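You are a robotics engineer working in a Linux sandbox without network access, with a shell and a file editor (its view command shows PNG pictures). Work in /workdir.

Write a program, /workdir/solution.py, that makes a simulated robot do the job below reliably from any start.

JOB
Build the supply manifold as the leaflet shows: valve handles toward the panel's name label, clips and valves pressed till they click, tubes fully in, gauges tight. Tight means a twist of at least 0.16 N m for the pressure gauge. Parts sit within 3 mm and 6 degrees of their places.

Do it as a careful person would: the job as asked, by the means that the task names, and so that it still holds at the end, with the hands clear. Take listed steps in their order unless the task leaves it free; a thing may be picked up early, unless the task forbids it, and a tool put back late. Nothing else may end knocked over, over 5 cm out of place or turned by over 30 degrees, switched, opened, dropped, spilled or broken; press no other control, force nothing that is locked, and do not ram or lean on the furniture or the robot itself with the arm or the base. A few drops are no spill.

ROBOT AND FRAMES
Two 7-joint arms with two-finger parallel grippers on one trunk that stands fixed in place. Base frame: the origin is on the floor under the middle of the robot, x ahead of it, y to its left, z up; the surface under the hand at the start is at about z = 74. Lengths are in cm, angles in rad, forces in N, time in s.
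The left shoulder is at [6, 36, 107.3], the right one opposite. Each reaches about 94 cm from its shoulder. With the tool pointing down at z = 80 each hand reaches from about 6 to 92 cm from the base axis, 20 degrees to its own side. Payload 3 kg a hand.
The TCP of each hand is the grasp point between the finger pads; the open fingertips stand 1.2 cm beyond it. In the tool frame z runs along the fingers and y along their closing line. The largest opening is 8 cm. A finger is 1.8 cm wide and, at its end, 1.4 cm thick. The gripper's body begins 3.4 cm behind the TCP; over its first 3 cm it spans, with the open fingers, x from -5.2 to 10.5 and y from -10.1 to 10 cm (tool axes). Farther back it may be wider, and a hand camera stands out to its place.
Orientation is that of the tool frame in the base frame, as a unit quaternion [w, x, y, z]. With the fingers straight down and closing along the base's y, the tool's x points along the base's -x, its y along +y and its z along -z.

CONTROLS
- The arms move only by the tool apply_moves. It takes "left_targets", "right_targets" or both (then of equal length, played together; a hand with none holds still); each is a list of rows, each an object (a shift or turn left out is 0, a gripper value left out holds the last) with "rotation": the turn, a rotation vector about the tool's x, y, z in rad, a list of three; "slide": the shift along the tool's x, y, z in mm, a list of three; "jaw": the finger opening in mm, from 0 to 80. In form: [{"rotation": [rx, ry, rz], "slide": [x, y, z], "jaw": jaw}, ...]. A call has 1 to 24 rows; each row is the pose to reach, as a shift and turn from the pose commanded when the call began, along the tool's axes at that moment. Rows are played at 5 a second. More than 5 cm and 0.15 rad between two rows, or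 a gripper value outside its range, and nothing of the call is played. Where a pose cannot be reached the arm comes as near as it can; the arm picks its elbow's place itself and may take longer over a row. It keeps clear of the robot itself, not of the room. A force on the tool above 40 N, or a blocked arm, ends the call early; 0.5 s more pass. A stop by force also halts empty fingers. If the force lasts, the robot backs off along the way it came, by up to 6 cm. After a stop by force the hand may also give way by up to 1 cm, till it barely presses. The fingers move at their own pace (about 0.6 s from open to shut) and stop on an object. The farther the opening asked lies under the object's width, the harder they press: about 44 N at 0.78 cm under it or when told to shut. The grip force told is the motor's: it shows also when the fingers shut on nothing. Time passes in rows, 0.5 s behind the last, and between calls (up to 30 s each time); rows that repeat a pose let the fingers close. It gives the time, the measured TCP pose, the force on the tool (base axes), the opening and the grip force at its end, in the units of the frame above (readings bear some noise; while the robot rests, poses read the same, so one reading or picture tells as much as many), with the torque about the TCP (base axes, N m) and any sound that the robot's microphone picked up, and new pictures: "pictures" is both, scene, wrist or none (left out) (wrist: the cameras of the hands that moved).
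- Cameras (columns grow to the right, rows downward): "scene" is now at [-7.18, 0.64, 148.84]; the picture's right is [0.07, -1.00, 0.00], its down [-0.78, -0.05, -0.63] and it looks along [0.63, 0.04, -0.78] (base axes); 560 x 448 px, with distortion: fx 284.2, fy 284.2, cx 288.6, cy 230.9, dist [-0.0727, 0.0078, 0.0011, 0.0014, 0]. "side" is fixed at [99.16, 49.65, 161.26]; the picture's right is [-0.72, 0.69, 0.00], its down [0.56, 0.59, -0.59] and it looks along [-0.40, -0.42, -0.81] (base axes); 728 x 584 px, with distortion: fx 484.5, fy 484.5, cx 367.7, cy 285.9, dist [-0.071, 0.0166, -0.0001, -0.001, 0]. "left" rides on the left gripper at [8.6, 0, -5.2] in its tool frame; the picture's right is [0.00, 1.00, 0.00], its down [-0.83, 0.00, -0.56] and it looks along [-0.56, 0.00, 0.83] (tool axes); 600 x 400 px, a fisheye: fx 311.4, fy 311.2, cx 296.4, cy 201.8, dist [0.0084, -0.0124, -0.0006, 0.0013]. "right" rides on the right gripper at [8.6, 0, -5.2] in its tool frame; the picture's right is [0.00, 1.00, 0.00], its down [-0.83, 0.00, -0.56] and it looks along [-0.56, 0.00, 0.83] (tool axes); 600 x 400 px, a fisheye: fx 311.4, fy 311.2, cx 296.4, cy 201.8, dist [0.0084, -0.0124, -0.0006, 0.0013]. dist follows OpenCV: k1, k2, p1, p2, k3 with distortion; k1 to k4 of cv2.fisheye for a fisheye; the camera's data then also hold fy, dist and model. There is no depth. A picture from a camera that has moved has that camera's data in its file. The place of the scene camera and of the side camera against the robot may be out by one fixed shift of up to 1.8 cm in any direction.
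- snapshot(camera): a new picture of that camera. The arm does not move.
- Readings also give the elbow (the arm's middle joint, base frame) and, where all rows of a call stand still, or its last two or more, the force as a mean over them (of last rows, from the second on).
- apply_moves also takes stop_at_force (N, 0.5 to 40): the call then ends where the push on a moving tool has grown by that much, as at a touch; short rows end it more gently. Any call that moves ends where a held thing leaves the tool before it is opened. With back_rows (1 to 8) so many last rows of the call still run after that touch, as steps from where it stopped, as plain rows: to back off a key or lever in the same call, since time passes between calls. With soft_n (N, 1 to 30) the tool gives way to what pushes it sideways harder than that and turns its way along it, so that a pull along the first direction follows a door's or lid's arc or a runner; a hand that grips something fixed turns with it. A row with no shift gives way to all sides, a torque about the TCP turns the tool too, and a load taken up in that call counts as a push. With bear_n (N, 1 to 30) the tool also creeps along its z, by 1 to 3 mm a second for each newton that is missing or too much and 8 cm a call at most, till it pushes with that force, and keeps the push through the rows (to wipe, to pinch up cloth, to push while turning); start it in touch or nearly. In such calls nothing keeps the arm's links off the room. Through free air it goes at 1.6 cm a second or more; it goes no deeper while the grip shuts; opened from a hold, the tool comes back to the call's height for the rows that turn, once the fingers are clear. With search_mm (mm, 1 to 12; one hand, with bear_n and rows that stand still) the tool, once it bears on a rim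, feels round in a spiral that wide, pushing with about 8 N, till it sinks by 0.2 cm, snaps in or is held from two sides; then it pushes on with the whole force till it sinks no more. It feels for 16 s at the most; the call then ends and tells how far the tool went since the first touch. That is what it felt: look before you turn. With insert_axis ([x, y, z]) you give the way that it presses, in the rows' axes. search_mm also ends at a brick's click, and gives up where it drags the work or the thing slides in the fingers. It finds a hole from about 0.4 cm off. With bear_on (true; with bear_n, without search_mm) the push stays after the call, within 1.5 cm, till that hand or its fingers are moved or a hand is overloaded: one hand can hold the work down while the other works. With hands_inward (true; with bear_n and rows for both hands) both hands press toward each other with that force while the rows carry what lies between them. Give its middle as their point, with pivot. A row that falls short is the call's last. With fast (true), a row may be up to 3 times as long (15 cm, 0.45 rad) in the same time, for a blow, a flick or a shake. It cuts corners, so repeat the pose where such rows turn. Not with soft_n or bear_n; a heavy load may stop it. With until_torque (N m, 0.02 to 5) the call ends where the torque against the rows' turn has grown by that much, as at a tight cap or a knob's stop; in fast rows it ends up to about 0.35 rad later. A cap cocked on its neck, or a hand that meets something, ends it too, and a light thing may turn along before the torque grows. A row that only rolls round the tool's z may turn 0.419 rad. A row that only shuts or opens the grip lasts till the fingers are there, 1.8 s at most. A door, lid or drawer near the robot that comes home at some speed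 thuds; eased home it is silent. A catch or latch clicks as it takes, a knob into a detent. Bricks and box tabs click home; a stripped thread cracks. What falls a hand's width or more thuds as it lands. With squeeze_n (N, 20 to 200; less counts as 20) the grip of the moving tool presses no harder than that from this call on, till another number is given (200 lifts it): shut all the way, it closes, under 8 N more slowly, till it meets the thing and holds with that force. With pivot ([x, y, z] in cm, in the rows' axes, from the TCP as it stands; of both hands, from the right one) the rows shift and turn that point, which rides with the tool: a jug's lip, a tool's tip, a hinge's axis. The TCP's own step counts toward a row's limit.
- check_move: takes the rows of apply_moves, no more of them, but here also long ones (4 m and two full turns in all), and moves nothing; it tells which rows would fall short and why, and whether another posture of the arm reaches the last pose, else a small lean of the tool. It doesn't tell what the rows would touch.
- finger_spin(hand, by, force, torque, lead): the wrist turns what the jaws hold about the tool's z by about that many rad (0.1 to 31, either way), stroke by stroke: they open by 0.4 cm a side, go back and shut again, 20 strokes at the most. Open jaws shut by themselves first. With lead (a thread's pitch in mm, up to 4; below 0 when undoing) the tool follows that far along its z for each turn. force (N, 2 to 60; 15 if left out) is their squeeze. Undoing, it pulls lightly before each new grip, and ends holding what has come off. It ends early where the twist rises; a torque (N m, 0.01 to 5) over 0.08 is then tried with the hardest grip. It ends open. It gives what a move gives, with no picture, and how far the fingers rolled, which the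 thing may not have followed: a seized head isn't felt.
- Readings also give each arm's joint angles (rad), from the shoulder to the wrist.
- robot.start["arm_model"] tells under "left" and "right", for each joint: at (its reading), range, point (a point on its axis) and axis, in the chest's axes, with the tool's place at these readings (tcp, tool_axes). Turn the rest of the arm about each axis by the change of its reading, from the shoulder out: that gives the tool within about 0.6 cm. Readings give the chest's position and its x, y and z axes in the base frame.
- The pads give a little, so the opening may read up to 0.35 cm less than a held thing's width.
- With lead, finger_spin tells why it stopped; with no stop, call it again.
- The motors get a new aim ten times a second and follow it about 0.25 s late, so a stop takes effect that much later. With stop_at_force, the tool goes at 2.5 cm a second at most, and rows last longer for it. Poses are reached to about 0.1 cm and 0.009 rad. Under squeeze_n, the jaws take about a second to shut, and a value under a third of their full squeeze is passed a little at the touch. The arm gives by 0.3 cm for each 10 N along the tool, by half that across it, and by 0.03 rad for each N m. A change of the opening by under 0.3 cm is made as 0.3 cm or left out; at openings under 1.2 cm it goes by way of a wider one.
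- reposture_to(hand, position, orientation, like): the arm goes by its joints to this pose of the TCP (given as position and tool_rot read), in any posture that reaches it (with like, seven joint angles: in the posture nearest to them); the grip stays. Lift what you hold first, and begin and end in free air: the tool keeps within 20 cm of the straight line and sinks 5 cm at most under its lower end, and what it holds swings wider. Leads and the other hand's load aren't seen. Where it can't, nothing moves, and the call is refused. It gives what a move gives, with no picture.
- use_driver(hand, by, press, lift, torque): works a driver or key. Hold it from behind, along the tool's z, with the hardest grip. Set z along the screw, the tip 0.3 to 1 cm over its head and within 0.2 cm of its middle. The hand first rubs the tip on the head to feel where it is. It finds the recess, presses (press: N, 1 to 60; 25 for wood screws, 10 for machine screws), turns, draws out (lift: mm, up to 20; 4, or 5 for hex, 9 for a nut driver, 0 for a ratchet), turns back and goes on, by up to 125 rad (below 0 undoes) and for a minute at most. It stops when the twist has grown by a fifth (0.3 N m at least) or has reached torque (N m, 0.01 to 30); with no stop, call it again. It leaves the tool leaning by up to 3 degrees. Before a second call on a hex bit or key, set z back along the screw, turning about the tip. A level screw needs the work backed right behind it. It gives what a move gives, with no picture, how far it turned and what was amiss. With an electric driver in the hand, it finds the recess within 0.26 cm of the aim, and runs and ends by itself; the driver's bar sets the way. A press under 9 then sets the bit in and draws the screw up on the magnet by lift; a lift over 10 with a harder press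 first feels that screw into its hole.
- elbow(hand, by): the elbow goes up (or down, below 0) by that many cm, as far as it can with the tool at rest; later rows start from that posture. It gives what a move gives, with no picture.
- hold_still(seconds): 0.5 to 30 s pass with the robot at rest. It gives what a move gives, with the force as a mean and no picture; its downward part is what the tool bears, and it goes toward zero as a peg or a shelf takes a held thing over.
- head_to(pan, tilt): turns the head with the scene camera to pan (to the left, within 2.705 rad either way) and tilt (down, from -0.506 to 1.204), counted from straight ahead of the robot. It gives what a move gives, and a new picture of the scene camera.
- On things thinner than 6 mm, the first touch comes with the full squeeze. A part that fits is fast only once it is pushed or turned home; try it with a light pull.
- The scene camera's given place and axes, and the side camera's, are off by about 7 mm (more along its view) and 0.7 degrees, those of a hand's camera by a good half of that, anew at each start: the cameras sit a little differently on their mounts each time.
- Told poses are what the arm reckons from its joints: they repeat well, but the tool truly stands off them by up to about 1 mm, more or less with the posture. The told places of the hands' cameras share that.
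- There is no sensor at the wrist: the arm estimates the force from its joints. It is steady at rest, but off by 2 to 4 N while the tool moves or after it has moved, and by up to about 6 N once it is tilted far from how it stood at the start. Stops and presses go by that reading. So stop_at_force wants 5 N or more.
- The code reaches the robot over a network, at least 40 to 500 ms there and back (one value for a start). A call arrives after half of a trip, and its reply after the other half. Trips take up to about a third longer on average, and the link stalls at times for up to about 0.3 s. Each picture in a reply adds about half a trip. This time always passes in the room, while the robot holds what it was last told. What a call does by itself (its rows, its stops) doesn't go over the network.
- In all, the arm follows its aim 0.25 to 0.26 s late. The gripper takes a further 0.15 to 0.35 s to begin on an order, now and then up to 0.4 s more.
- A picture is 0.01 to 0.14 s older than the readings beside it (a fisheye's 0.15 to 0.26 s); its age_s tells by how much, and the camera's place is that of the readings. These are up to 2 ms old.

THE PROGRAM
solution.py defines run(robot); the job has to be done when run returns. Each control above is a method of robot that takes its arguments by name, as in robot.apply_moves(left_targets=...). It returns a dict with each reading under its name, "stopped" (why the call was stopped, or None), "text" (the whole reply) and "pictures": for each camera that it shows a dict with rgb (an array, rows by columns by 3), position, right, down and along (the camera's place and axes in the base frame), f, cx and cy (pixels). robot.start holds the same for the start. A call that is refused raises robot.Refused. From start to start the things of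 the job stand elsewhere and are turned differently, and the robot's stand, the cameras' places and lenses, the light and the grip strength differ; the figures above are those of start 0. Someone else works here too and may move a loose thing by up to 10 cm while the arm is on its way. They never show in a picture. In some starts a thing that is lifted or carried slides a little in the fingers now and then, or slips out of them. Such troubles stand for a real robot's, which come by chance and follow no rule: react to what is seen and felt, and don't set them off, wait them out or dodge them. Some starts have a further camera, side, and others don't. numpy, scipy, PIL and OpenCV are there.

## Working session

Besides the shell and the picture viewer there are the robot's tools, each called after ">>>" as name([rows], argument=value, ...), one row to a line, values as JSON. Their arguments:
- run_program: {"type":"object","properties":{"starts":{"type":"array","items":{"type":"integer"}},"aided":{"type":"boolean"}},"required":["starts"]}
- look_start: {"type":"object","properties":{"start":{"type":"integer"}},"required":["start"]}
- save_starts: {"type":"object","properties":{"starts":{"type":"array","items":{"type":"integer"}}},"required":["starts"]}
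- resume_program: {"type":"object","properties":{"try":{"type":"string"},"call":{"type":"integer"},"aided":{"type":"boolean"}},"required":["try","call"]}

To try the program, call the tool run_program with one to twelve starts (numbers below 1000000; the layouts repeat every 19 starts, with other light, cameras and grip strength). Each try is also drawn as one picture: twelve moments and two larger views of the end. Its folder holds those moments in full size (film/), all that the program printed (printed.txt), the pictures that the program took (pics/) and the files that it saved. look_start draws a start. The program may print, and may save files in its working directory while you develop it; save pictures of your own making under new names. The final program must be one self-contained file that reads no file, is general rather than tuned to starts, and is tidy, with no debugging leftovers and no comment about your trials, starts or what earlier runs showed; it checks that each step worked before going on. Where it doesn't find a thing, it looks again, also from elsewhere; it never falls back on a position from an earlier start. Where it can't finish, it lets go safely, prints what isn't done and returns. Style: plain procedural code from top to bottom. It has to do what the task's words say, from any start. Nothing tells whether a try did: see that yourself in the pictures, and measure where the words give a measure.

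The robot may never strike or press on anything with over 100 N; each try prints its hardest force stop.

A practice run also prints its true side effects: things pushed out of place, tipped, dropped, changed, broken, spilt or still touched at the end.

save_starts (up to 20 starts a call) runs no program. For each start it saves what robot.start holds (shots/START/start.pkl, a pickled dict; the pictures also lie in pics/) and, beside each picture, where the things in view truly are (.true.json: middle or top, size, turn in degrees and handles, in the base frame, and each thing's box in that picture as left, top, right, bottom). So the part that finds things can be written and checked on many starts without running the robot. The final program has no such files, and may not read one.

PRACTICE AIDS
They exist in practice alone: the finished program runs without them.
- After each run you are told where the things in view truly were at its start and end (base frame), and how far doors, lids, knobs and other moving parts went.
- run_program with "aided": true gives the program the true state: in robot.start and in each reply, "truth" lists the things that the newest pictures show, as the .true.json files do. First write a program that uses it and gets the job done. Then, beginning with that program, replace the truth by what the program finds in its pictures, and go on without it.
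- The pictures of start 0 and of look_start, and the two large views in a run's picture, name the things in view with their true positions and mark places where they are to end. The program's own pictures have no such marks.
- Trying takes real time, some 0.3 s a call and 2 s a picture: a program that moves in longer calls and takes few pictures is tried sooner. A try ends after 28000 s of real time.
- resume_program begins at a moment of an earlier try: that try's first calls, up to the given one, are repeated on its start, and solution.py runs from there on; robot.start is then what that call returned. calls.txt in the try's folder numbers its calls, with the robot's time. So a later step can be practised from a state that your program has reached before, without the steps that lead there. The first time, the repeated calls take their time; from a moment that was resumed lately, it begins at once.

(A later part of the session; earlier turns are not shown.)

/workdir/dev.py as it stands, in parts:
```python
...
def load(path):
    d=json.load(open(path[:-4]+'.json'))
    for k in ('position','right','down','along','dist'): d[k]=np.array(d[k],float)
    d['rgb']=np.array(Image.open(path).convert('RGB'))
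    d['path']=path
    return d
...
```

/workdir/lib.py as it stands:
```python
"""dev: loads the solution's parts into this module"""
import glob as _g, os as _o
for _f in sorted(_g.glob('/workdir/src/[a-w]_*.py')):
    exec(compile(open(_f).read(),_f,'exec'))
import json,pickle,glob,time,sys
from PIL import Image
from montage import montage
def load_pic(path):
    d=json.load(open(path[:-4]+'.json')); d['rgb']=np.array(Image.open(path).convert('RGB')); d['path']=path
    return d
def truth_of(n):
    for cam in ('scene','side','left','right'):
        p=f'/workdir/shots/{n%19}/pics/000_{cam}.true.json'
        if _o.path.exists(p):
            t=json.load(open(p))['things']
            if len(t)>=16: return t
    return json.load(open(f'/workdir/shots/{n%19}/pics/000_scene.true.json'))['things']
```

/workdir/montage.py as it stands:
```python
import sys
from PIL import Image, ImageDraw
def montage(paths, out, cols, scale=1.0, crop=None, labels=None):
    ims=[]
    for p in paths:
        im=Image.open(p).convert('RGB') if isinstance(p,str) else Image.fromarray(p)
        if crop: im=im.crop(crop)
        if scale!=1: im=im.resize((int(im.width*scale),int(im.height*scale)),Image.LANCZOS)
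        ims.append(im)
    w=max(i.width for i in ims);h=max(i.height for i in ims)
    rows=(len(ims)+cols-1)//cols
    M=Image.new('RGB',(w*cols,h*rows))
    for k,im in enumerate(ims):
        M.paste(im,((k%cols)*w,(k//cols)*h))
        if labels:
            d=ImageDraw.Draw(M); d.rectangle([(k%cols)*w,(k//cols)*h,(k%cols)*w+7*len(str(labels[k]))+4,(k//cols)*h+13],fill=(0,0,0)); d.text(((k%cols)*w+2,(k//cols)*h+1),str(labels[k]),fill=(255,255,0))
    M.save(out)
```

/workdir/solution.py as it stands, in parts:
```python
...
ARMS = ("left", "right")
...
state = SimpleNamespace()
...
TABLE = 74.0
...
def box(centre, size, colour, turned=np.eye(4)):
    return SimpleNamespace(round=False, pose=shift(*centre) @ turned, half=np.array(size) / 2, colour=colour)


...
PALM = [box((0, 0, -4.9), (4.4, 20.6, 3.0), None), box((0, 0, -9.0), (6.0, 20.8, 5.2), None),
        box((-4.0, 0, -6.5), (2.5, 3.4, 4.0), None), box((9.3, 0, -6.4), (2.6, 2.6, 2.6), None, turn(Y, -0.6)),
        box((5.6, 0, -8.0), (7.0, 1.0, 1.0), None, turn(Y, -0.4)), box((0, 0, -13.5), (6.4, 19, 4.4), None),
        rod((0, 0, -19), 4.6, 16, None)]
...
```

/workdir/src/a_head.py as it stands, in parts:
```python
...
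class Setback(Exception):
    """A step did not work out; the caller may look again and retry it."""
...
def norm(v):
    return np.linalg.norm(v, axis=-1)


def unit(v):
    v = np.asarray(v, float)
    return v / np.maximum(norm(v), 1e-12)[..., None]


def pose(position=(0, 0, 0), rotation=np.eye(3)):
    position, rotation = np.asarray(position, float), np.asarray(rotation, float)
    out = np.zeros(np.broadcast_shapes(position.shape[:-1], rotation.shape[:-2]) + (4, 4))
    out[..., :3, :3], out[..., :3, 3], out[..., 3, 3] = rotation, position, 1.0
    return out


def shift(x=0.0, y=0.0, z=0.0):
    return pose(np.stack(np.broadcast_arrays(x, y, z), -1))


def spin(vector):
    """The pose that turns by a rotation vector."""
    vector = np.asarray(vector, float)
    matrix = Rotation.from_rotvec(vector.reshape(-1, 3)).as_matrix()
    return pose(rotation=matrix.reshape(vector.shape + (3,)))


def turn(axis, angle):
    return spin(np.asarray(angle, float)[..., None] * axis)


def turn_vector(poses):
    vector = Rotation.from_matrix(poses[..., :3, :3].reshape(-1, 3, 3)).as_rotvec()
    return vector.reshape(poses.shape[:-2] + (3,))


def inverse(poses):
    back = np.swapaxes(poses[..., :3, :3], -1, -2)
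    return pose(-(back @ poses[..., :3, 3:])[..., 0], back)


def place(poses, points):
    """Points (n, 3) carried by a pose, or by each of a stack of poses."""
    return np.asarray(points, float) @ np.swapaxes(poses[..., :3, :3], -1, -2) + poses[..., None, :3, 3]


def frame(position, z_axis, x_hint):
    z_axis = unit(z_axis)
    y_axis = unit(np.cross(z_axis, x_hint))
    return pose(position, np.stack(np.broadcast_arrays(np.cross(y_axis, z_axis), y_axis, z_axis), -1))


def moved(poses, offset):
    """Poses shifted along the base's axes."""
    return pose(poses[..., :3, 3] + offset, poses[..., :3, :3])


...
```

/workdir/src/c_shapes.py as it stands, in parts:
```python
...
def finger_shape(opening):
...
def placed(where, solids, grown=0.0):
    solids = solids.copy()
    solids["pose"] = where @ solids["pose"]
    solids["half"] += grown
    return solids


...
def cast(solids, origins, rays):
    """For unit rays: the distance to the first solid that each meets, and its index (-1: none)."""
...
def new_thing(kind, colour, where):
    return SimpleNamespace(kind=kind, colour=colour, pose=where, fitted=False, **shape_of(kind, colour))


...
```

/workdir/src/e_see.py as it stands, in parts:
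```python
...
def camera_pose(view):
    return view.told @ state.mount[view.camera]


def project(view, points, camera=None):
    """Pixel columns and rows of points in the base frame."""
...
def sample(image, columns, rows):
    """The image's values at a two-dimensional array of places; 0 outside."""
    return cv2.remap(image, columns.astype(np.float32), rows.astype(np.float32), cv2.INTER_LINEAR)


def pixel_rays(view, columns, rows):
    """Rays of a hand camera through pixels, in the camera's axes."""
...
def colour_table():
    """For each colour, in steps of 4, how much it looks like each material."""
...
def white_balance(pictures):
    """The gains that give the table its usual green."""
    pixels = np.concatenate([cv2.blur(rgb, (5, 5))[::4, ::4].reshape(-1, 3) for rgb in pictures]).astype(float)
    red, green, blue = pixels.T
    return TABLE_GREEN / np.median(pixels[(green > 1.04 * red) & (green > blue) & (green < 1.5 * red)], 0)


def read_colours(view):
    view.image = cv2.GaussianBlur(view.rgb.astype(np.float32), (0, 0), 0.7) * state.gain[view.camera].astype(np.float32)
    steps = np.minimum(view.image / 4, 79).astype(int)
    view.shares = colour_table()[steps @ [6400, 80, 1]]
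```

View /workdir/v/a.png

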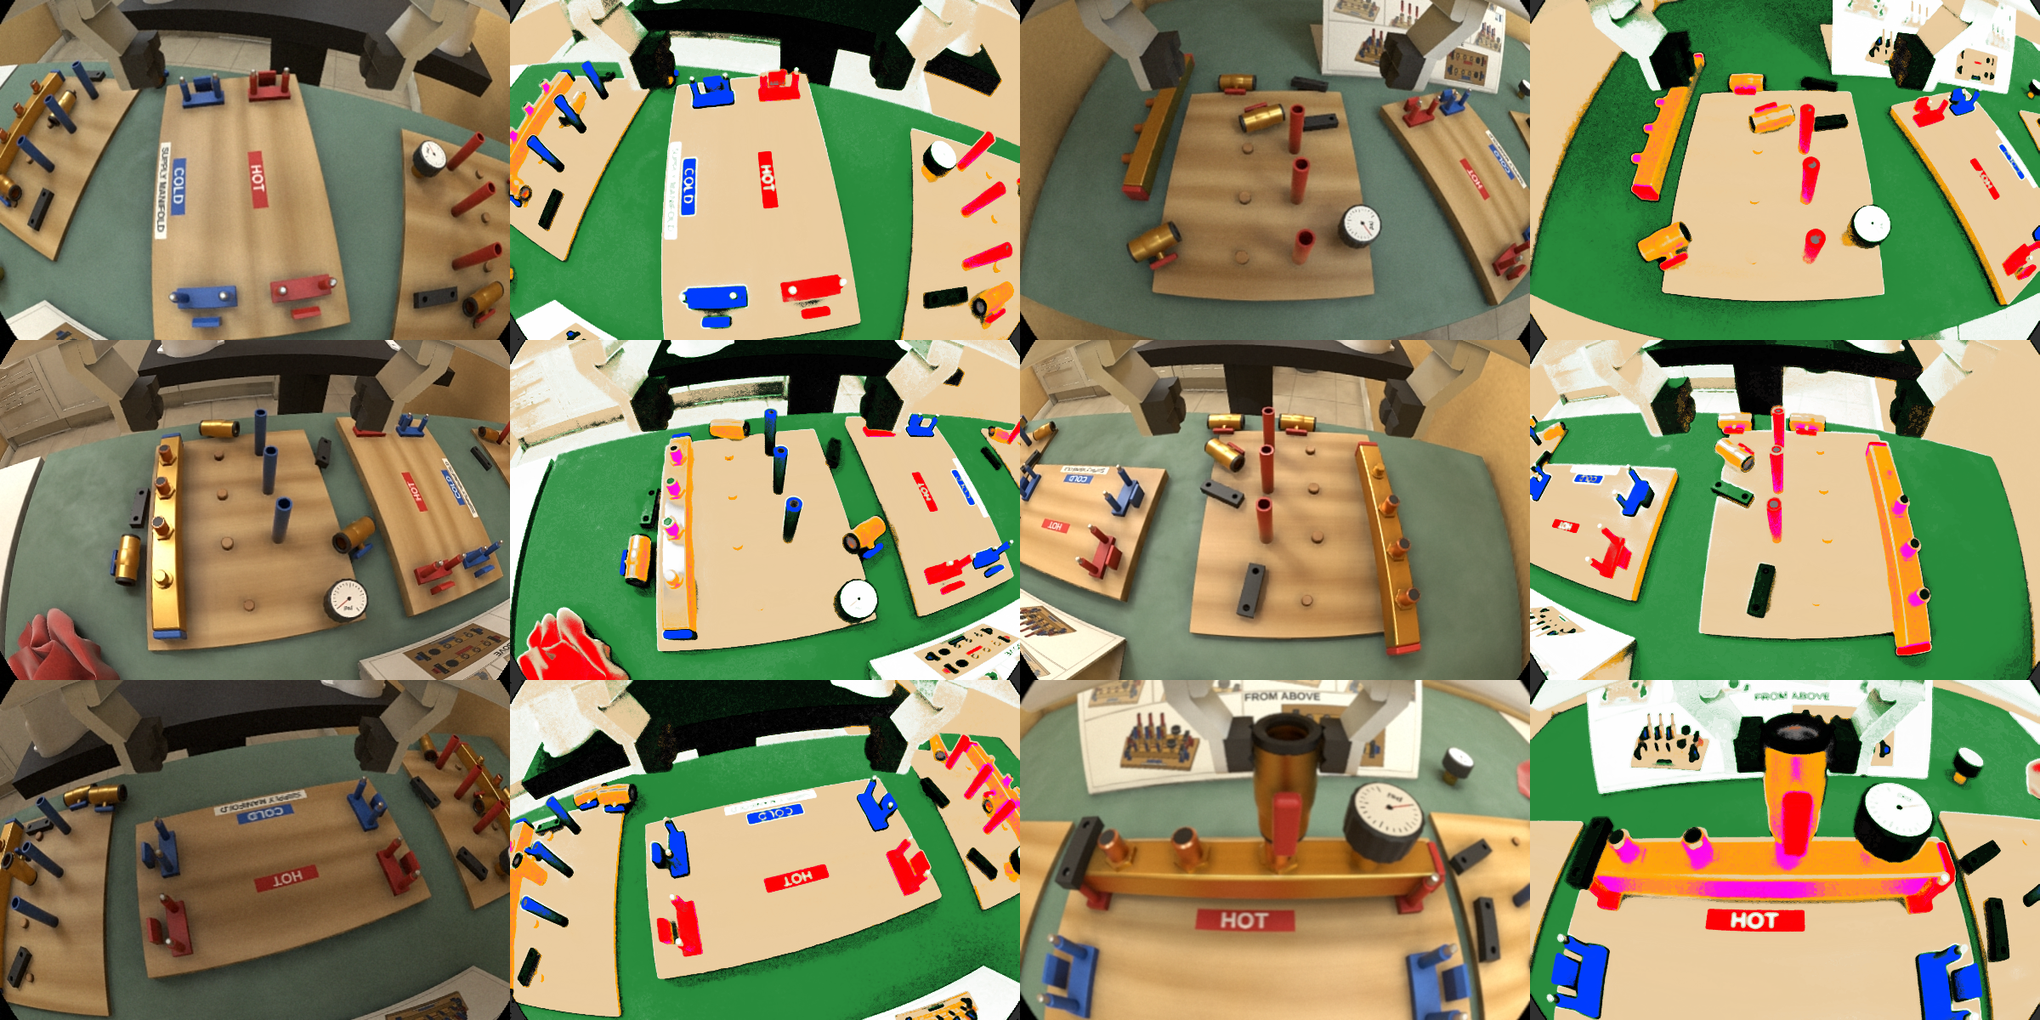

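```bash
cd /workdir; python3 - <<'E'
s=open('src/e_see.py').read()
s=s.replace("return view.told @ state.mount[view.camera]","return view.told @ state.mount[view.camera] @ view.nudge")
a=s.index('def read_colours')
s=s[:a]+'''def read_colours(view):
    """Gives a view its balanced image and its materials' shares; the hands are blanked out."""
    view.image = cv2.GaussianBlur(view.rgb * state.gain[view.camera], (0, 0), 0.7).astype(np.float32)
    view.shares = colour_table()[np.minimum(view.image / 4, 79).astype(int) @ [6400, 80, 1]]
    view.valid = np.ones(view.rgb.shape[:2], np.uint8)
    if view.camera in ARMS:
        height, width = view.valid.shape
        rays = pixel_rays(view, *np.meshgrid(np.arange(1.5, width, 4), np.arange(1.5, height, 4))).reshape(-1, 3)
        camera = camera_pose(view)
        free = (cast(view.hands, camera[:3, 3], rays @ camera[:3, :3].T)[1] < 0) & (rays[:, 2] > math.cos(1.04))
        view.valid = cv2.resize(free.reshape(-1, width // 4).astype(np.uint8), (width, height), cv2.INTER_NEAREST)
    view.shares *= view.valid[..., None]


def new_view(camera, picture, hands):
    told = frame(picture["position"], picture["along"], picture["right"])
    return SimpleNamespace(camera=camera, told=told, nudge=np.eye(4), lens=picture, rgb=picture["rgb"], hands=hands)


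def hand_solids(tool, width, own):
    solids = np.concatenate([finger_shape(width), PALM[:1] if own else PALM])
    return placed(tool, solids, 0.1 if own else 0.4)


# ---------------------------------------------------------------- fitting shapes to edges in the pictures

def outline(thing, eye):
    """Points on the outlines of a thing's solids as seen from the eye, their outward normals and their solids."""
    eye = place(inverse(thing.pose), [eye])[0]
    samples, owners = thing.rims
    sight = samples[:, 0] - eye
    turning = (samples[:, 2] * sight).sum(1) * (samples[:, 3] * sight).sum(1) < 0
    samples, normals = samples[turning], unit(np.cross(sight, samples[:, 1]))[turning]
    normals *= np.sign((normals * (samples[:, 2] + samples[:, 3])).sum(1))[:, None]
    points, normals, owners = [samples[:, 0]], [normals], [owners[turning]]
    for index in np.nonzero(thing.solids["round"] & (thing.solids["half"][:, 2] > 0.1))[0]:
        where, (radius, _, half) = thing.solids["pose"][index], thing.solids["half"][index]
        x, y, _ = (eye - where[:3, 3]) @ where[:3, :3]
        angles = math.atan2(y, x) + np.array([-1, 1]) * math.acos(radius / max(math.hypot(x, y), radius))
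        count = math.ceil(2 * half / thing.spacing)
        out = np.repeat(np.cos(angles)[:, None] * X + np.sin(angles)[:, None] * Y, count, 0)
        along = np.tile((2 * np.arange(count) + 1) / count - 1, 2)[:, None] * half * Z
        points.append(place(where, radius * out + along))
        normals.append(out @ where[:3, :3].T)
        owners.append(np.full(2 * count, index))
    return place(thing.pose, np.concatenate(points)), np.concatenate(normals) @ thing.pose[:3, :3].T, np.concatenate(owners)


def in_sight(view, points):
    return sample(view.valid, *project(view, points[None]))[0] > 0


def scenery(things):
    """The solids of the things and of the table, and the index of each thing's first solid."""
    solids = [placed(thing.pose, thing.solids) for thing in things] + [state.table]
    return np.concatenate(solids), np.cumsum([0] + [len(own) for own in solids])


def expected_edges(view, things, solids, firsts):
    """The borders between materials that the things should show in a view."""
    eye = camera_pose(view)[:3, 3]
    outlines = [outline(thing, eye) for thing in things]
    points, normals, owners = (np.concatenate(part) for part in zip(*outlines))
    which = np.repeat(np.arange(len(things)), [len(part[0]) for part in outlines])
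    owners = owners + firsts[which]
    pixel = norm(points - eye) / view.lens["f"]
    keep = in_sight(view, points + 4 * pixel[:, None] * normals) & in_sight(view, points - 4 * pixel[:, None] * normals)
    points, normals, owners, which, pixel = (part[keep] for part in (points, normals, owners, which, pixel))
    aside = 1.3 * pixel[:, None] * normals
    depth, first = cast(solids, eye, unit(np.concatenate([points - aside, points + aside]) - eye))
    (_, depth), (inner, outer) = depth.reshape(2, -1), first.reshape(2, -1)
    inside, outside = solids["colour"][owners], np.where(outer < 0, len(COLOURS) - 1, solids["colour"][outer])
    keep = (inner == owners) & (inside != outside) & (inside < len(COLOURS) - 1) & (depth > norm(points - eye) - 0.5)
    spacing = np.array([thing.spacing for thing in things])[which]
    edges = dict(points=points, normals=normals, which=which, owners=owners, pixel=pixel, inside=inside,
                 outside=outside, worth=np.minimum(spacing / pixel / 6, 1.0))
    return SimpleNamespace(view=view, **{name: part[keep] for name, part in edges.items()})


def find_edges(edges, reach):
    """Looks across each expected border for the real one: its offset in pixels, and how clear it is."""
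    view, steps, every = edges.view, np.arange(-reach - 3, reach + 4), np.arange(len(edges.points))
    columns, rows = project(view, edges.points[:, None] + steps[:, None] * (edges.pixel[:, None] * edges.normals)[:, None])
    image = sample(view.image, columns, rows)
    height, width = view.valid.shape
    spots = np.clip(np.rint(rows).astype(int), 0, height - 1), np.clip(np.rint(columns).astype(int), 0, width - 1)
    inside, outside = (view.shares[(*spots, colour[:, None])] / 255 for colour in (edges.inside, edges.outside))
    outside[edges.outside == len(COLOURS) - 1] = 0.7
    count = 2 * reach + 1
    before = np.maximum(inside[:, :count], inside[:, 1:count + 1])
    after = 1 - np.minimum(inside[:, 5:-1], inside[:, 6:])
    fitting = before * after * (0.4 + 0.6 * np.maximum(outside[:, 5:-1], outside[:, 6:])) * view.valid[spots][:, 6:]
    change = norm(image[:, 3:-1] - image[:, 1:-3])
    peak = change[:, 1:-1]
    clear = fitting * (peak >= change[:, :-2]) * (peak > change[:, 2:]) * peak / (peak + 10)
    best = (clear * np.sqrt(peak) * np.exp(-(steps[3:-3] / reach) ** 2)).argmax(1)
    left, middle, right = (change[every, best + step] for step in range(3))
    edges.offsets = best - reach + np.clip(0.5 * (right - left) / np.maximum(2 * middle - left - right, 1e-6), -1, 1)
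    edges.clear = clear[every, best]


def small_move(step):
    return moved(spin(step[3:]), step[:3])


def move_vector(step):
    return np.concatenate([step[:3, 3], turn_vector(step)])


def refine(views, things, others=(), reaches=(6, 4, 3, 2), priors=(), calibrate=False):
    """Moves the things till their outlines lie on the pictures' edges; gives the edges of the last round.

    A prior is (thing, expected pose, spreads of shift and turn along its axes). Each view may give a little,
    as the arm's reckoning does; with `calibrate`, the cameras' places on their mounts are fitted as well.
    """
    first_view, first_mount = 6 * len(things), 6 * (len(things) + len(views))
    size, found = first_mount + 6 * len(ARMS), []
    for reach in reaches:
        solids, firsts = scenery([*things, *others])
        found = [expected_edges(view, things, solids, firsts) for view in views]
        slopes, measured = [], [edges for edges in found if len(edges.points)]
        for edges in measured:
            find_edges(edges, reach)
            number, camera = [view is edges.view for view in views].index(True), camera_pose(edges.view)
            slope = np.zeros((len(edges.points), size), np.float32)
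            for index, thing in enumerate(things):
                own = edges.which == index
                slope[own, 6 * index:6 * index + 6] = leverage(thing.pose, edges.points[own], edges.normals[own])
            shake = -leverage(camera, edges.points, edges.normals)
            slope[:, first_view + 6 * number:][:, :6] = shake
            if calibrate:
                slope[:, first_mount + 6 * ARMS.index(edges.view.camera):][:, :6] = shake
            slopes.append(slope / edges.pixel[:, None].astype(np.float32))
        if not slopes:
            break
        spreads = [[1.5] * 3 + [0.4] * 3] * len(things) + [VIEW_SPREAD] * len(views) + [MOUNT_SPREAD] * len(ARMS)
        strayed = [np.zeros(6)] * len(things) + [move_vector(view.nudge) for view in views]
        strayed += [move_vector(state.mount[arm]) * calibrate for arm in ARMS]
        for thing, expected, spread in priors:
            index = [thing is other for other in things].index(True)
            spreads[index], strayed[index] = spread, move_vector(inverse(expected) @ thing.pose)
        stiffness, strayed = 1 / np.concatenate(spreads) ** 2, np.concatenate(strayed)
        slope, offsets = np.concatenate(slopes), np.concatenate([edges.offsets for edges in measured])
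        trust, step = np.concatenate([edges.clear * edges.worth for edges in measured]) / 0.5 ** 2, np.zeros(size)
        for scale in (reach, reach / 2, reach / 3):
            weighted = slope * (trust / (1 + ((offsets - slope @ step) / scale) ** 2) ** 2)[:, None].astype(np.float32)
            step = np.linalg.solve(weighted.T @ slope + np.diag(stiffness), weighted.T @ offsets - stiffness * strayed)
        for edges, slope in zip(measured, slopes):
            edges.offsets = edges.offsets - slope @ step
        moves = [small_move(part) for part in step.reshape(-1, 6)]
        for thing, move in zip(things, moves):
            thing.pose = thing.pose @ move
        for view, move in zip(views, moves[len(things):]):
            view.nudge = view.nudge @ move
        for arm, move in zip(ARMS, moves[-2:]):
            state.mount[arm] = state.mount[arm] @ move
    return [edges for edges in found if len(edges.points)]


VIEW_SPREAD = [0.03] * 3 + [0.001] * 3
MOUNT_SPREAD = [0.4] * 3 + [0.008] * 3


def leverage(where, points, normals):
    """How far points go along their normals for small shifts and turns about a pose's own axes."""
    points, normals = (points - where[:3, 3]) @ where[:3, :3], normals @ where[:3, :3]
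    return np.concatenate([normals, np.cross(points, normals)], 1)


def support(found, index=0):
    """The share of a thing's expected borders that the pictures show, and how much border was expected."""
    seen = expected = 0.0
    for edges in found:
        own = edges.which == index
        seen += (edges.worth * np.minimum(edges.clear / 0.4, 1) / (1 + (edges.offsets / 1.3) ** 4))[own].sum()
        expected += edges.worth[own].sum()
    return seen / (expected + 1), expected
'''
open('src/e_see.py','w').write(s)
E
cat >> lib.py <<'E'
PAL=np.array([(40,140,60),(235,205,160),(255,170,0),(255,0,255),(255,0,0),(0,60,255),(0,0,0),(255,255,255),(128,128,128)],float)
def reset():
    state.mount={k:np.eye(4) for k in ('left','right','scene')}; state.gain={}
    state.table=np.array([box((80,0,73),(90,150,2),'green')],SOLID)
TOLD=frame((8.68,0,-5.11),(-0.563,0,0.8265),Y)
def run_views(run):
    """views of a run that saved shots.pkl"""
    d=glob.glob(f'/workdir/runs/{run}*')[0]
    S=pickle.load(open(d+'/shots.pkl','rb'))
    fs=[f for f in sorted(glob.glob(d+'/pics/*.png')) if ('left' in f or 'right' in f) and '/000_' not in f]
    pics=[load_pic(f) for f in fs]; views=[]
    for s in S:
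        p=min(pics,key=lambda p:norm(np.subtract(p['position'],s['position']))+norm(np.subtract(p['along'],s['along']))) if 'rgb' not in s else s
        hands=np.concatenate([hand_solids(s['tool'][a],s['opening'][a],a==s['arm']) for a in ARMS])
        v=new_view(s['arm'],p,hands); v.tag=s.get('tag'); v.meta=s; views.append(v)
    for a in ARMS:
        if any(v.camera==a for v in views): state.gain[a]=white_balance([v.rgb for v in views if v.camera==a])
    for v in views: read_colours(v)
    return views
def truth_things(n,tilt=2):
    out=[]
    for t in truth_of(n):
        c=np.array(t['centre']);R=turn(Z,math.radians(t['yaw']));name=t['name'];col=name.split()[0]
        if t['tilt']>tilt: continue
        if 'panel' in name: out.append(new_thing('panel',None,shift(c[0],c[1],74)@R))
        elif 'header' in name: out.append(new_thing('header',col,shift(c[0],c[1],c[2]-1.12)@R))
        elif 'tube' in name: out.append(new_thing('tube',col,shift(*c)@R))
        elif 'clip' in name: out.append(new_thing('clip',None,shift(*c)@R))
        elif 'gauge' in name: out.append(new_thing('gauge',None,shift(*c)@R))
        elif 'valve' in name: out.append(new_thing('valve',col,shift(*c)@R@shift(y=0.65)))
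    return out
def overlay(view,things,others=(),scale=2,crop=None,flip=True,reach=2):
    solids,firsts=scenery([*things,*others]); e=expected_edges(view,things,solids,firsts)
    im=view.image.clip(0,255).astype(np.uint8); im[view.valid==0]=im[view.valid==0]//2+np.array([0,0,40],np.uint8)
    im=cv2.resize(im,None,fx=scale,fy=scale,interpolation=cv2.INTER_CUBIC)
    if len(e.points):
        find_edges(e,reach); c,r=project(view,e.points)
        for x,y,o,k in zip(c,r,e.offsets,e.clear):
            col=(255,0,255) if k<0.15 else (0,255,0) if abs(o)<0.8 else (255,255,0) if o>0 else (0,255,255)
            cv2.circle(im,(int(((x+0.5)*scale-0.5)*16),int(((y+0.5)*scale-0.5)*16)),14,col,-1,cv2.LINE_AA,4)
    if crop is not None:
        c,r=project(view,np.array([crop[0]])); h=crop[1]*scale
        im=cv2.getRectSubPix(im,(2*h,2*h),(float(c[0]*scale),float(r[0]*scale)))
    return im[::-1,::-1].copy() if flip else im
def show_pose(T): 
    return f"{np.round(T[:3,3],2)} yaw {math.degrees(math.atan2(T[1,0],T[0,0])):.1f} tilt {math.degrees(math.acos(min(1,T[2,2]))):.1f}"
E
cat > t6.py <<'E'
from lib import *
for run,n in (('010_start0',0),('010_start12',12),('010_start17',17)):
    reset(); views=run_views(run); th=truth_things(n); panel=th[0]
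    P0=panel.pose.copy(); t=time.time()
    f=refine(views,[panel],th[1:],(10,8,6,4,3,2,2),priors=[(panel,P0,[3,3,0.2,0.003,0.003,0.2])],calibrate=True)
    print(run,time.time()-t,show_pose(P0),show_pose(panel.pose),support(f))
    for a in ARMS: print(a,move_vector(state.mount[a]).round(3))
    print(np.std([move_vector(v.nudge) for v in views],0).round(4))
    T0=[t.pose.copy() for t in th]
    f=refine(views,th,(),(6,4,3,2,2),priors=[(panel,P0,[3,3,0.2,0.003,0.003,0.2])],calibrate=True)
    for k,t in enumerate(th): print('  ',t.kind,(t.pose[:3,3]-T0[k][:3,3]).round(2),show_pose(t.pose),np.round(support(f,k),2))
    for a in ARMS: print(a,move_vector(state.mount[a]).round(3))
    if n==0: montage([overlay(views[k],th,scale=1.6) for k in (9,14)]+[overlay(views[k],th,scale=1.6) for k in (22,26)],'v/a.png',2)
E
python3 t6.py
```

```text
010_start0 1.700357437133789 [55.8 -1.1 74. ] yaw 20.0 tilt 0.0 [55.81 -1.13 74.  ] yaw 19.6 tilt 0.2 (np.float64(0.7107601446580811), np.float64(9245.491480798406))
left [ 0.258  0.093  0.598 -0.    -0.002  0.005]
right [ 0.303  0.239 -0.043  0.004 -0.005  0.007]
[0.0194 0.0165 0.0185 0.0006 0.0007 0.0006]
   panel [ 0.   -0.    0.08] [55.81 -1.14 74.08] yaw 19.6 tilt 0.2 [7.10000e-01 9.23792e+03]
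   tube [ 0.15  0.1  -0.26] [46.65 27.1  78.34] yaw -90.0 tilt 0.5 [5.1000e-01 5.1017e+02]
   tube [ 0.13  0.13 -0.24] [53.63 27.13 78.36] yaw -90.0 tilt 1.0 [5.1000e-01 5.6322e+02]
   tube [ 0.15  0.07 -0.16] [60.65 27.07 78.44] yaw -90.0 tilt 1.2 [5.4000e-01 5.8148e+02]
   header [-0.06  0.03 -0.13] [ 56.94 -41.77  76.25] yaw -0.1 tilt 1.6 [4.60000e-01 2.26438e+03]
   tube [ 0.01  0.09 -0.31] [ 46.51 -28.91  78.29] yaw -90.0 tilt 1.3 [3.2000e-01 5.1226e+02]
   tube [ 0.03  0.07 -0.23] [ 53.53 -28.93  78.37] yaw -90.0 tilt 2.7 [3.4000e-01 5.5174e+02]
   tube [ 0.    0.07 -0.19] [ 60.5  -28.93  78.41] yaw -90.0 tilt 1.4 [3.7000e-01 5.6743e+02]
   gauge [0.09 0.09 0.03] [48.79 21.09 77.03] yaw -16.0 tilt 0.5 [6.600e-01 8.347e+02]
   clip [ 0.1   0.04 -0.1 ] [64.8  23.74 75.4 ] yaw -171.0 tilt 1.2 [  0.72 494.84]
left [ 0.288  0.083  0.527 -0.001 -0.002  0.004]
right [ 0.309  0.215 -0.139  0.002 -0.005  0.007]
010_start12 1.552297830581665 [62.1 -0.6 74. ] yaw 179.0 tilt 0.0 [62.09 -0.64 74.12] yaw 178.9 tilt 0.1 (np.float64(0.73492841919439), np.float64(8784.498493794581))
left [ 0.432  0.66  -0.264  0.005 -0.004 -0.004]
right [ 0.026  0.061  0.101 -0.005 -0.006  0.001]
[0.0302 0.0208 0.0217 0.0008 0.001  0.0008]
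   panel [-0.  -0.   0.1] [62.08 -0.65 74.22] yaw 178.9 tilt 0.1 [7.30000e-01 8.77677e+03]
   header [0.02 0.05 0.01] [61.02 48.15 76.39] yaw 1.2 tilt 0.3 [4.80000e-01 2.04524e+03]
   tube [-0.01 -0.08 -0.19] [50.79 35.02 78.41] yaw -89.0 tilt 0.1 [  0.47 461.37]
   tube [-0.06  0.01  0.06] [57.74 35.21 78.66] yaw -87.0 tilt 1.6 [4.5000e-01 4.9054e+02]
   tube [-0.03 -0.01  0.03] [64.77 35.39 78.63] yaw -89.0 tilt 1.7 [  0.51 509.07]
   header [0.03 0.02 0.02] [ 62.03 -36.78  76.4 ] yaw 0.0 tilt 1.1 [5.20000e-01 2.41137e+03]
   tube [ 0.06  0.04 -0.17] [ 51.56 -23.96  78.43] yaw -90.0 tilt 1.1 [3.5000e-01 5.2266e+02]
   tube [ 0.06  0.05 -0.13] [ 58.56 -23.95  78.47] yaw -90.0 tilt 1.4 [3.800e-01 5.546e+02]
   tube [ 0.06  0.04 -0.07] [ 65.56 -23.96  78.53] yaw -90.0 tilt 1.4 [4.2000e-01 5.5205e+02]
   clip [-0.05  0.02  0.06] [55.35 22.52 74.66] yaw 103.0 tilt 0.4 [  0.89 485.04]
   clip [-0.01 -0.01  0.05] [65.39 30.19 75.55] yaw -88.8 tilt 2.4 [  0.71 461.15]
left [ 0.448  0.629 -0.365  0.003 -0.004 -0.004]
right [ 0.063 -0.039 -0.002 -0.008 -0.007  0.001]
010_start17 1.7262756824493408 [49.   2.7 74. ] yaw -89.0 tilt 0.0 [49.03  2.66 74.08] yaw -89.4 tilt 0.2 (np.float64(0.7528800321964345), np.float64(9212.844988651883))
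left [ 0.212 -0.146  0.183  0.     0.004  0.006]
right [ 0.253  0.065  0.09   0.002 -0.002  0.007]
[0.0183 0.0163 0.0166 0.0004 0.0004 0.0006]
   panel [ 0.   -0.01  0.07] [49.04  2.65 74.15] yaw -89.4 tilt 0.2 [7.50000e-01 9.20913e+03]
   header [ 0.07  0.05 -0.  ] [47.77 46.35 76.38] yaw 175.0 tilt 0.3 [4.70000e-01 2.12054e+03]
   tube [ 0.    0.02 -0.06] [37.8  37.02 78.54] yaw -95.0 tilt 0.5 [  0.51 403.54]
   tube [0.03 0.06 0.06] [44.83 36.46 78.66] yaw -95.0 tilt 0.7 [4.8000e-01 4.9267e+02]
   tube [0.11 0.03 0.15] [51.81 35.83 78.75] yaw -95.0 tilt 0.4 [5.0000e-01 5.2582e+02]
   header [-0.07  0.   -0.07] [ 46.23 -39.7   76.31] yaw -3.5 tilt 1.4 [5.20000e-01 2.13853e+03]
   tube [-0.03  0.06 -0.18] [ 36.57 -26.24  78.42] yaw -93.0 tilt 1.8 [3.20e-01 4.24e+02]
   tube [ 0.06  0.06 -0.18] [ 43.56 -26.64  78.42] yaw -93.0 tilt 1.4 [3.4000e-01 5.2146e+02]
   tube [ 0.06  0.01 -0.11] [ 50.56 -27.09  78.49] yaw -93.0 tilt 1.0 [4.0000e-01 5.5763e+02]
   gauge [ 0.06 -0.03  0.11] [59.26 36.37 77.11] yaw -78.0 tilt 1.1 [  0.65 647.83]
   clip [ 0.04 -0.01 -0.01] [43.24 28.59 75.49] yaw 102.1 tilt 0.0 [  0.73 440.04]
   clip [ 0.03 -0.01 -0.02] [56.63 29.89 75.48] yaw -59.2 tilt 1.6 [  0.75 458.33]
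left [ 0.251 -0.149  0.11  -0.001  0.003  0.006]
right [ 0.251  0.069  0.01   0.002 -0.002  0.007]
```

View /workdir/v/a.png

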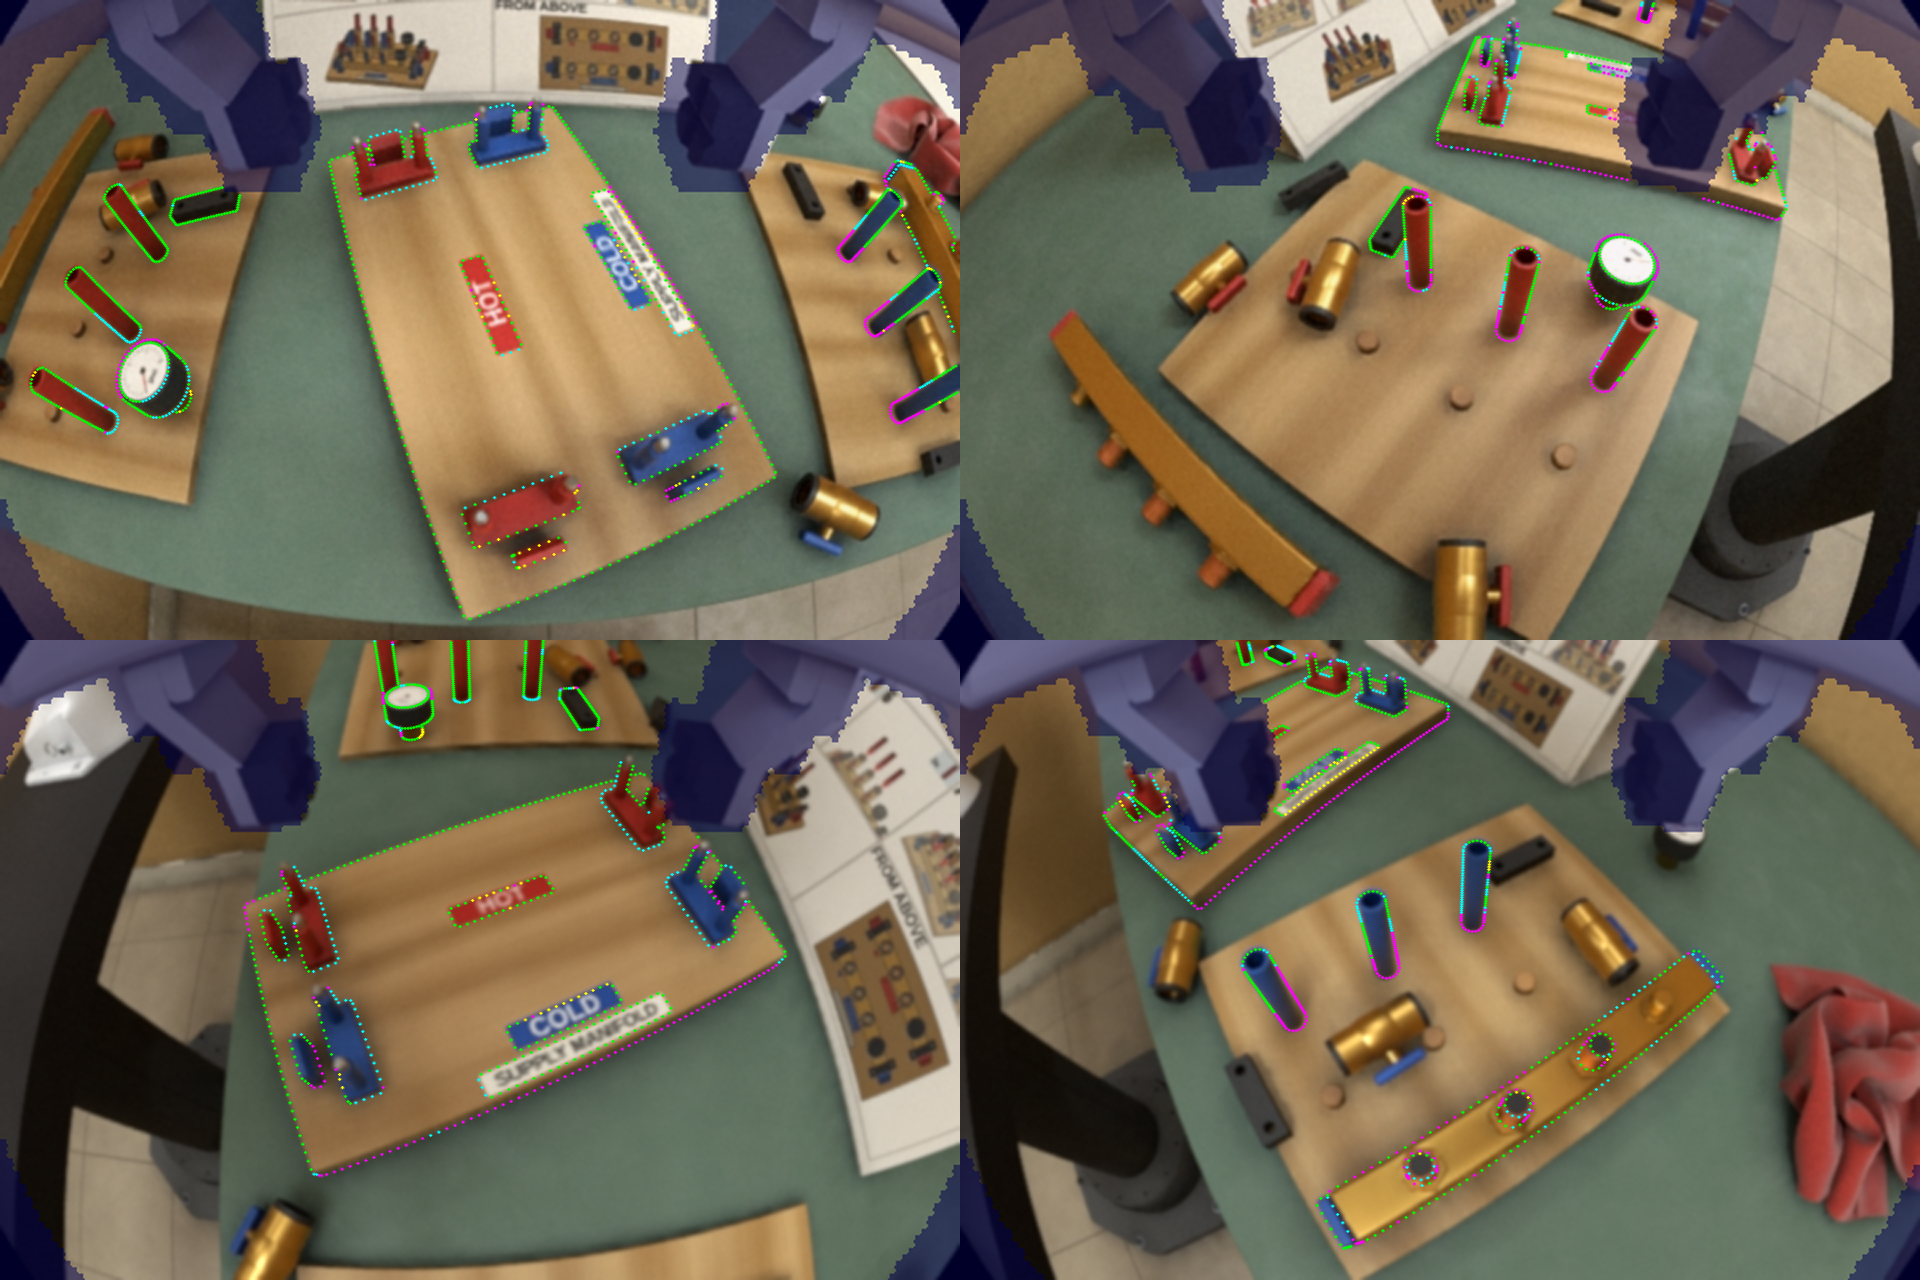

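```bash
cd /workdir; cat > t7.py <<'E'
from lib import *
np.set_printoptions(linewidth=200,suppress=True)
for run,n in (('010_start0',0),('010_start12',12),('010_start17',17)):
    reset(); views=run_views(run); th=truth_things(n); panel=th[0]; P0=panel.pose.copy()
    pr=[(panel,P0,[3,3,0.2,0.003,0.003,0.2])]
    refine(views,[panel],th[1:],(10,8,6,4),priors=pr,calibrate=True)
    base=[v.image.copy() for v in views]
    for g in (1.0,1.5,2.2):
        for v,b in zip(views,base):
            lin=(v.rgb*state.gain[v.camera]/128)**g*128/g
            v.image=cv2.GaussianBlur(lin,(0,0),0.7).astype(np.float32)
        f=refine(views,th,(),(4,3,3),priors=pr,calibrate=True)
        out=f'{n} g={g} '
        for kind,ci,co in (('clip','black',None),('tube','red',None),('tube','blue',None),('gauge','black',None),('gauge','white',None),('header','brass',None),('panel','wood','green')):
            o=[];px=[]
            for e in f:
                m=np.array([th[k].kind==kind for k in e.which])&(e.inside==COLOURS.index(ci))&(e.clear>0.3)
                if co: m&=e.outside==COLOURS.index(co)
                o+=list(e.offsets[m]);px+=list(e.pixel[m])
            if o: out+=f'{kind}/{ci} {np.median(o):.2f}±{1.48*np.median(np.abs(o-np.median(o))):.2f} | '
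        print(out)
    # mean profile of the panel's far edge
    prof=[]
    for v,b in zip(views,base): v.image=b
    f=refine(views,th,(),(3,),priors=pr)
    for e in f:
        m=(e.inside==6)&(e.outside==1)&(e.clear>0.6)
        if m.any():
            s=np.arange(-6,6.1,1)[None]+e.offsets[m][:,None]
            c,r=project(e.view,e.points[m][:,None]+s[...,None]*(e.pixel[m,None]*e.normals[m])[:,None])
            prof.append(sample(e.view.rgb.astype(np.float32),c,r)[...,0])
    print(np.concatenate(prof).mean(0).round(1))
E
python3 t7.py
```

```text
0 g=1.0 clip/black -0.24±0.24 | tube/red -0.52±0.37 | tube/blue -0.36±0.56 | gauge/black -0.52±0.39 | gauge/white -0.27±0.25 | header/brass -0.31±0.54 | panel/wood -0.23±0.25 | 
0 g=1.5 clip/black -0.09±0.18 | tube/red -0.32±0.37 | tube/blue -0.24±0.43 | gauge/black -0.31±0.41 | gauge/white -0.39±0.29 | header/brass -0.30±0.55 | panel/wood -0.26±0.26 | 
0 g=2.2 clip/black 0.06±0.17 | tube/red -0.20±0.37 | tube/blue -0.09±0.28 | gauge/black -0.07±0.32 | gauge/white -0.54±0.34 | header/brass -0.21±0.59 | panel/wood -0.30±0.29 | Traceback (most recent call last):
  File "/workdir/t7.py", line 32, in <module>
    print(np.concatenate(prof).mean(0).round(1))
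          ~~~~~~~~~~~~~~^^^^^^
ValueError: need at least one array to concatenate
```

```bash
cd /workdir; python3 - <<'E'
s=open('src/e_see.py').read()
s=s.replace('''    view.image = cv2.GaussianBlur(view.rgb * state.gain[view.camera], (0, 0), 0.7).astype(np.float32)
    view.shares = colour_table()[np.minimum(view.image / 4, 79).astype(int) @ [6400, 80, 1]]
''','''    balanced = (view.rgb * state.gain[view.camera]).astype(np.float32)
    view.light = cv2.GaussianBlur(balanced ** 2, (0, 0), 0.7)
    view.shares = colour_table()[np.minimum(cv2.GaussianBlur(balanced, (0, 0), 0.7) / 4, 79).astype(int) @ [6400, 80, 1]]
''').replace("its balanced image","its balanced light")
s=s.replace("image = sample(view.image, columns, rows)","light = sample(view.light, columns, rows)")
s=s.replace('''    change = norm(image[:, 3:-1] - image[:, 1:-3])
    peak = change[:, 1:-1]
    clear = fitting * (peak >= change[:, :-2]) * (peak > change[:, 2:]) * peak / (peak + 10)
    best = (clear * np.sqrt(peak) *''','''    change = norm(light[:, 3:-1] - light[:, 1:-3])
    peak, contrast = change[:, 1:-1], change[:, 1:-1] / np.sqrt(4 * light[:, 3:-3].mean(2) + 100)
    clear = fitting * (peak >= change[:, :-2]) * (peak > change[:, 2:]) * contrast / (contrast + 10)
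    best = (clear * np.sqrt(contrast) *''')
open('src/e_see.py','w').write(s)
s=open('lib.py').read()
s=s.replace("im=view.image.clip(0,255)","im=np.sqrt(view.light).clip(0,255)")
open('lib.py','w').write(s)
E
cat > src/f_find.py <<'E'
# ---------------------------------------------------------------- finding things

def find_table(view):
    """Finds the green table top in a picture from the head; there are walls at its left and behind it."""
    xs, ys = np.meshgrid(np.arange(15, 150.0), np.arange(-115, 115.0), indexing="ij")
    green = sample(view.shares[..., 0], *project(view, np.stack([xs, ys, np.full_like(xs, TABLE)], -1))) > 128
    patches, count = ndimage.label(ndimage.binary_opening(green, iterations=1))
    sizes = np.bincount(patches.ravel(), minlength=2)[1:]
    if sizes.max() < 3000:
        raise Setback("the table is not in sight")
    top = ndimage.binary_closing(patches == 1 + sizes.argmax(), iterations=2)
    front, back, right, left = (np.median(pick(np.ma.array(along, mask=~top), axis).compressed())
                                for along, axis in ((xs, 0), (ys, 1)) for pick in (np.ma.min, np.ma.max))
    state.front, state.back, state.left, state.right = front, xs[top].max() - 2, left, right
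    state.table = np.array([box(((front + state.back) / 2, (left + right) / 2, TABLE - 1),
                                (state.back - front, left - right, 2), "green")], SOLID)
E
cat > t8.py <<'E'
from lib import *
for n in list(range(23))+[38,41,57,1003]:
    reset(); p=load_pic(f'shots/{n}/pics/000_scene.png'); v=new_view('scene',p,None); state.gain['scene']=white_balance([v.rgb]); read_colours(v)
    find_table(v); T=truth_of(n); c=T[0]['centre']
    rel=np.array([t['centre'][:2] for t in T])-[state.front,(state.left+state.right)/2]
    print(n,state.gain['scene'].round(2),state.front,state.back,state.left,state.right,'w',state.left-state.right,'panel rel',rel[0].round(1),rel.min(0).round(),rel.max(0).round())
E
python3 t8.py
```

```text
0 [1.18 1.2  1.21] 37.0 122.0 -24.0 -76.0 w 52.0 panel rel [18.8 48.9] [3. 8.] [36. 98.]
1 [1.37 1.39 1.47] 35.0 116.0 65.0 -57.5 w 122.5 panel rel [21.9 -6.6] [  7. -47.] [37. 39.]
2 [1.05 1.14 1.2 ] 31.0 114.0 62.0 -78.0 w 140.0 panel rel [25.7  1.3] [  5. -38.] [35. 48.]
3 [1.12 1.16 1.23] 37.0 122.0 75.0 -39.5 w 114.5 panel rel [ 21.1 -14.8] [  4. -55.] [35. 30.]
4 [0.99 1.06 1.12] 45.0 129.0 73.0 -65.0 w 138.0 panel rel [22.9  3. ] [  7. -40.] [36. 46.]
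5 [1.16 1.19 1.26] 42.0 124.0 72.0 -66.0 w 138.0 panel rel [25.8  4.9] [  3. -44.] [36. 46.]
6 [1.19 1.18 1.17] 29.0 110.0 76.0 -61.0 w 137.0 panel rel [22.9  2.2] [  5. -40.] [35. 44.]
7 [0.97 1.   1.08] 44.0 125.0 58.0 -78.0 w 136.0 panel rel [28.  -2.6] [  6. -42.] [46. 44.]
8 [1.11 1.08 1.01] 36.0 118.0 55.0 -87.0 w 142.0 panel rel [21.3  8.9] [  5. -36.] [30. 45.]
9 [1.39 1.35 1.34] 46.0 130.0 58.0 -82.0 w 140.0 panel rel [22.5 -0.5] [  4. -40.] [35. 41.]
10 [1.21 1.19 1.17] 36.0 119.0 71.0 -55.5 w 126.5 panel rel [20.4 -6. ] [ 10. -50.] [37. 38.]
11 [1.23 1.24 1.3 ] 35.0 116.0 70.0 -46.0 w 116.0 panel rel [ 21.9 -10.9] [  6. -55.] [36. 32.]
12 [1.15 1.19 1.21] 40.0 124.0 71.0 -65.0 w 136.0 panel rel [22.1 -3.6] [  6. -40.] [44. 45.]
13 [1.24 1.3  1.34] 45.0 126.0 71.0 -66.5 w 137.5 panel rel [20.7  5.4] [  6. -42.] [40. 45.]
14 [1.15 1.23 1.26] 42.0 126.0 59.0 -73.5 w 132.5 panel rel [19.7  0.5] [  3. -45.] [33. 36.]
15 [1.7  1.6  1.57] 30.0 112.0 61.0 -75.5 w 136.5 panel rel [21.2 -5.9] [  7. -41.] [38. 44.]
16 [1.19 1.2  1.2 ] 42.0 125.0 78.0 -62.0 w 140.0 panel rel [24.5  1.6] [  5. -43.] [34. 46.]
17 [1.35 1.37 1.49] 25.0 105.0 71.0 -66.0 w 137.0 panel rel [24.   0.2] [  6. -42.] [34. 51.]
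18 [1.64 1.62 1.65] 35.0 116.0 72.0 -66.0 w 138.0 panel rel [21.1 -4. ] [  6. -43.] [35. 44.]
19 [1.28 1.27 1.25] 35.0 118.0 71.0 -69.0 w 140.0 panel rel [20.8 -2.1] [  5. -43.] [38. 47.]
20 [1.28 1.34 1.42] 36.0 120.0 67.0 -72.0 w 139.0 panel rel [20.9 -0.3] [  6. -40.] [36. 45.]
21 [1.35 1.37 1.4 ] 32.0 115.0 61.0 -74.0 w 135.0 panel rel [24.7 -0.2] [  4. -40.] [34. 47.]
22 [1.15 1.23 1.34] 36.0 120.0 72.0 -68.0 w 140.0 panel rel [22.1  1. ] [  5. -39.] [36. 45.]
38 [1.39 1.39 1.47] 36.0 117.0 68.0 -70.0 w 138.0 panel rel [19.8 -0.1] [  4. -41.] [37. 49.]
41 [1.08 1.11 1.17] 35.0 117.0 72.0 -64.0 w 136.0 panel rel [23.1 -1. ] [  6. -41.] [37. 43.]Traceback (most recent call last):
  File "/workdir/t8.py", line 4, in <module>
    find_table(v); T=truth_of(n); c=T[0]['centre']
    ~~~~~~~~~~^^^
  File "/workdir/src/f_find.py", line 10, in find_table
    raise Setback("the table is not in sight")
lib.Setback: the table is not in sight
```

```bash
cd /workdir; cat > t8b.py <<'E'
from lib import *
ims=[]
for n in (0,3,57,10,15,1003):
    reset(); p=load_pic(f'shots/{n}/pics/000_scene.png'); v=new_view('scene',p,None); state.gain['scene']=white_balance([v.rgb]); read_colours(v)
    ims+=[v.rgb,(v.shares@PAL/255).clip(0,255).astype(np.uint8)]
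montage(ims,'v/a.png',4,0.7)
E
python3 t8b.py
```

```text
(no output)
```

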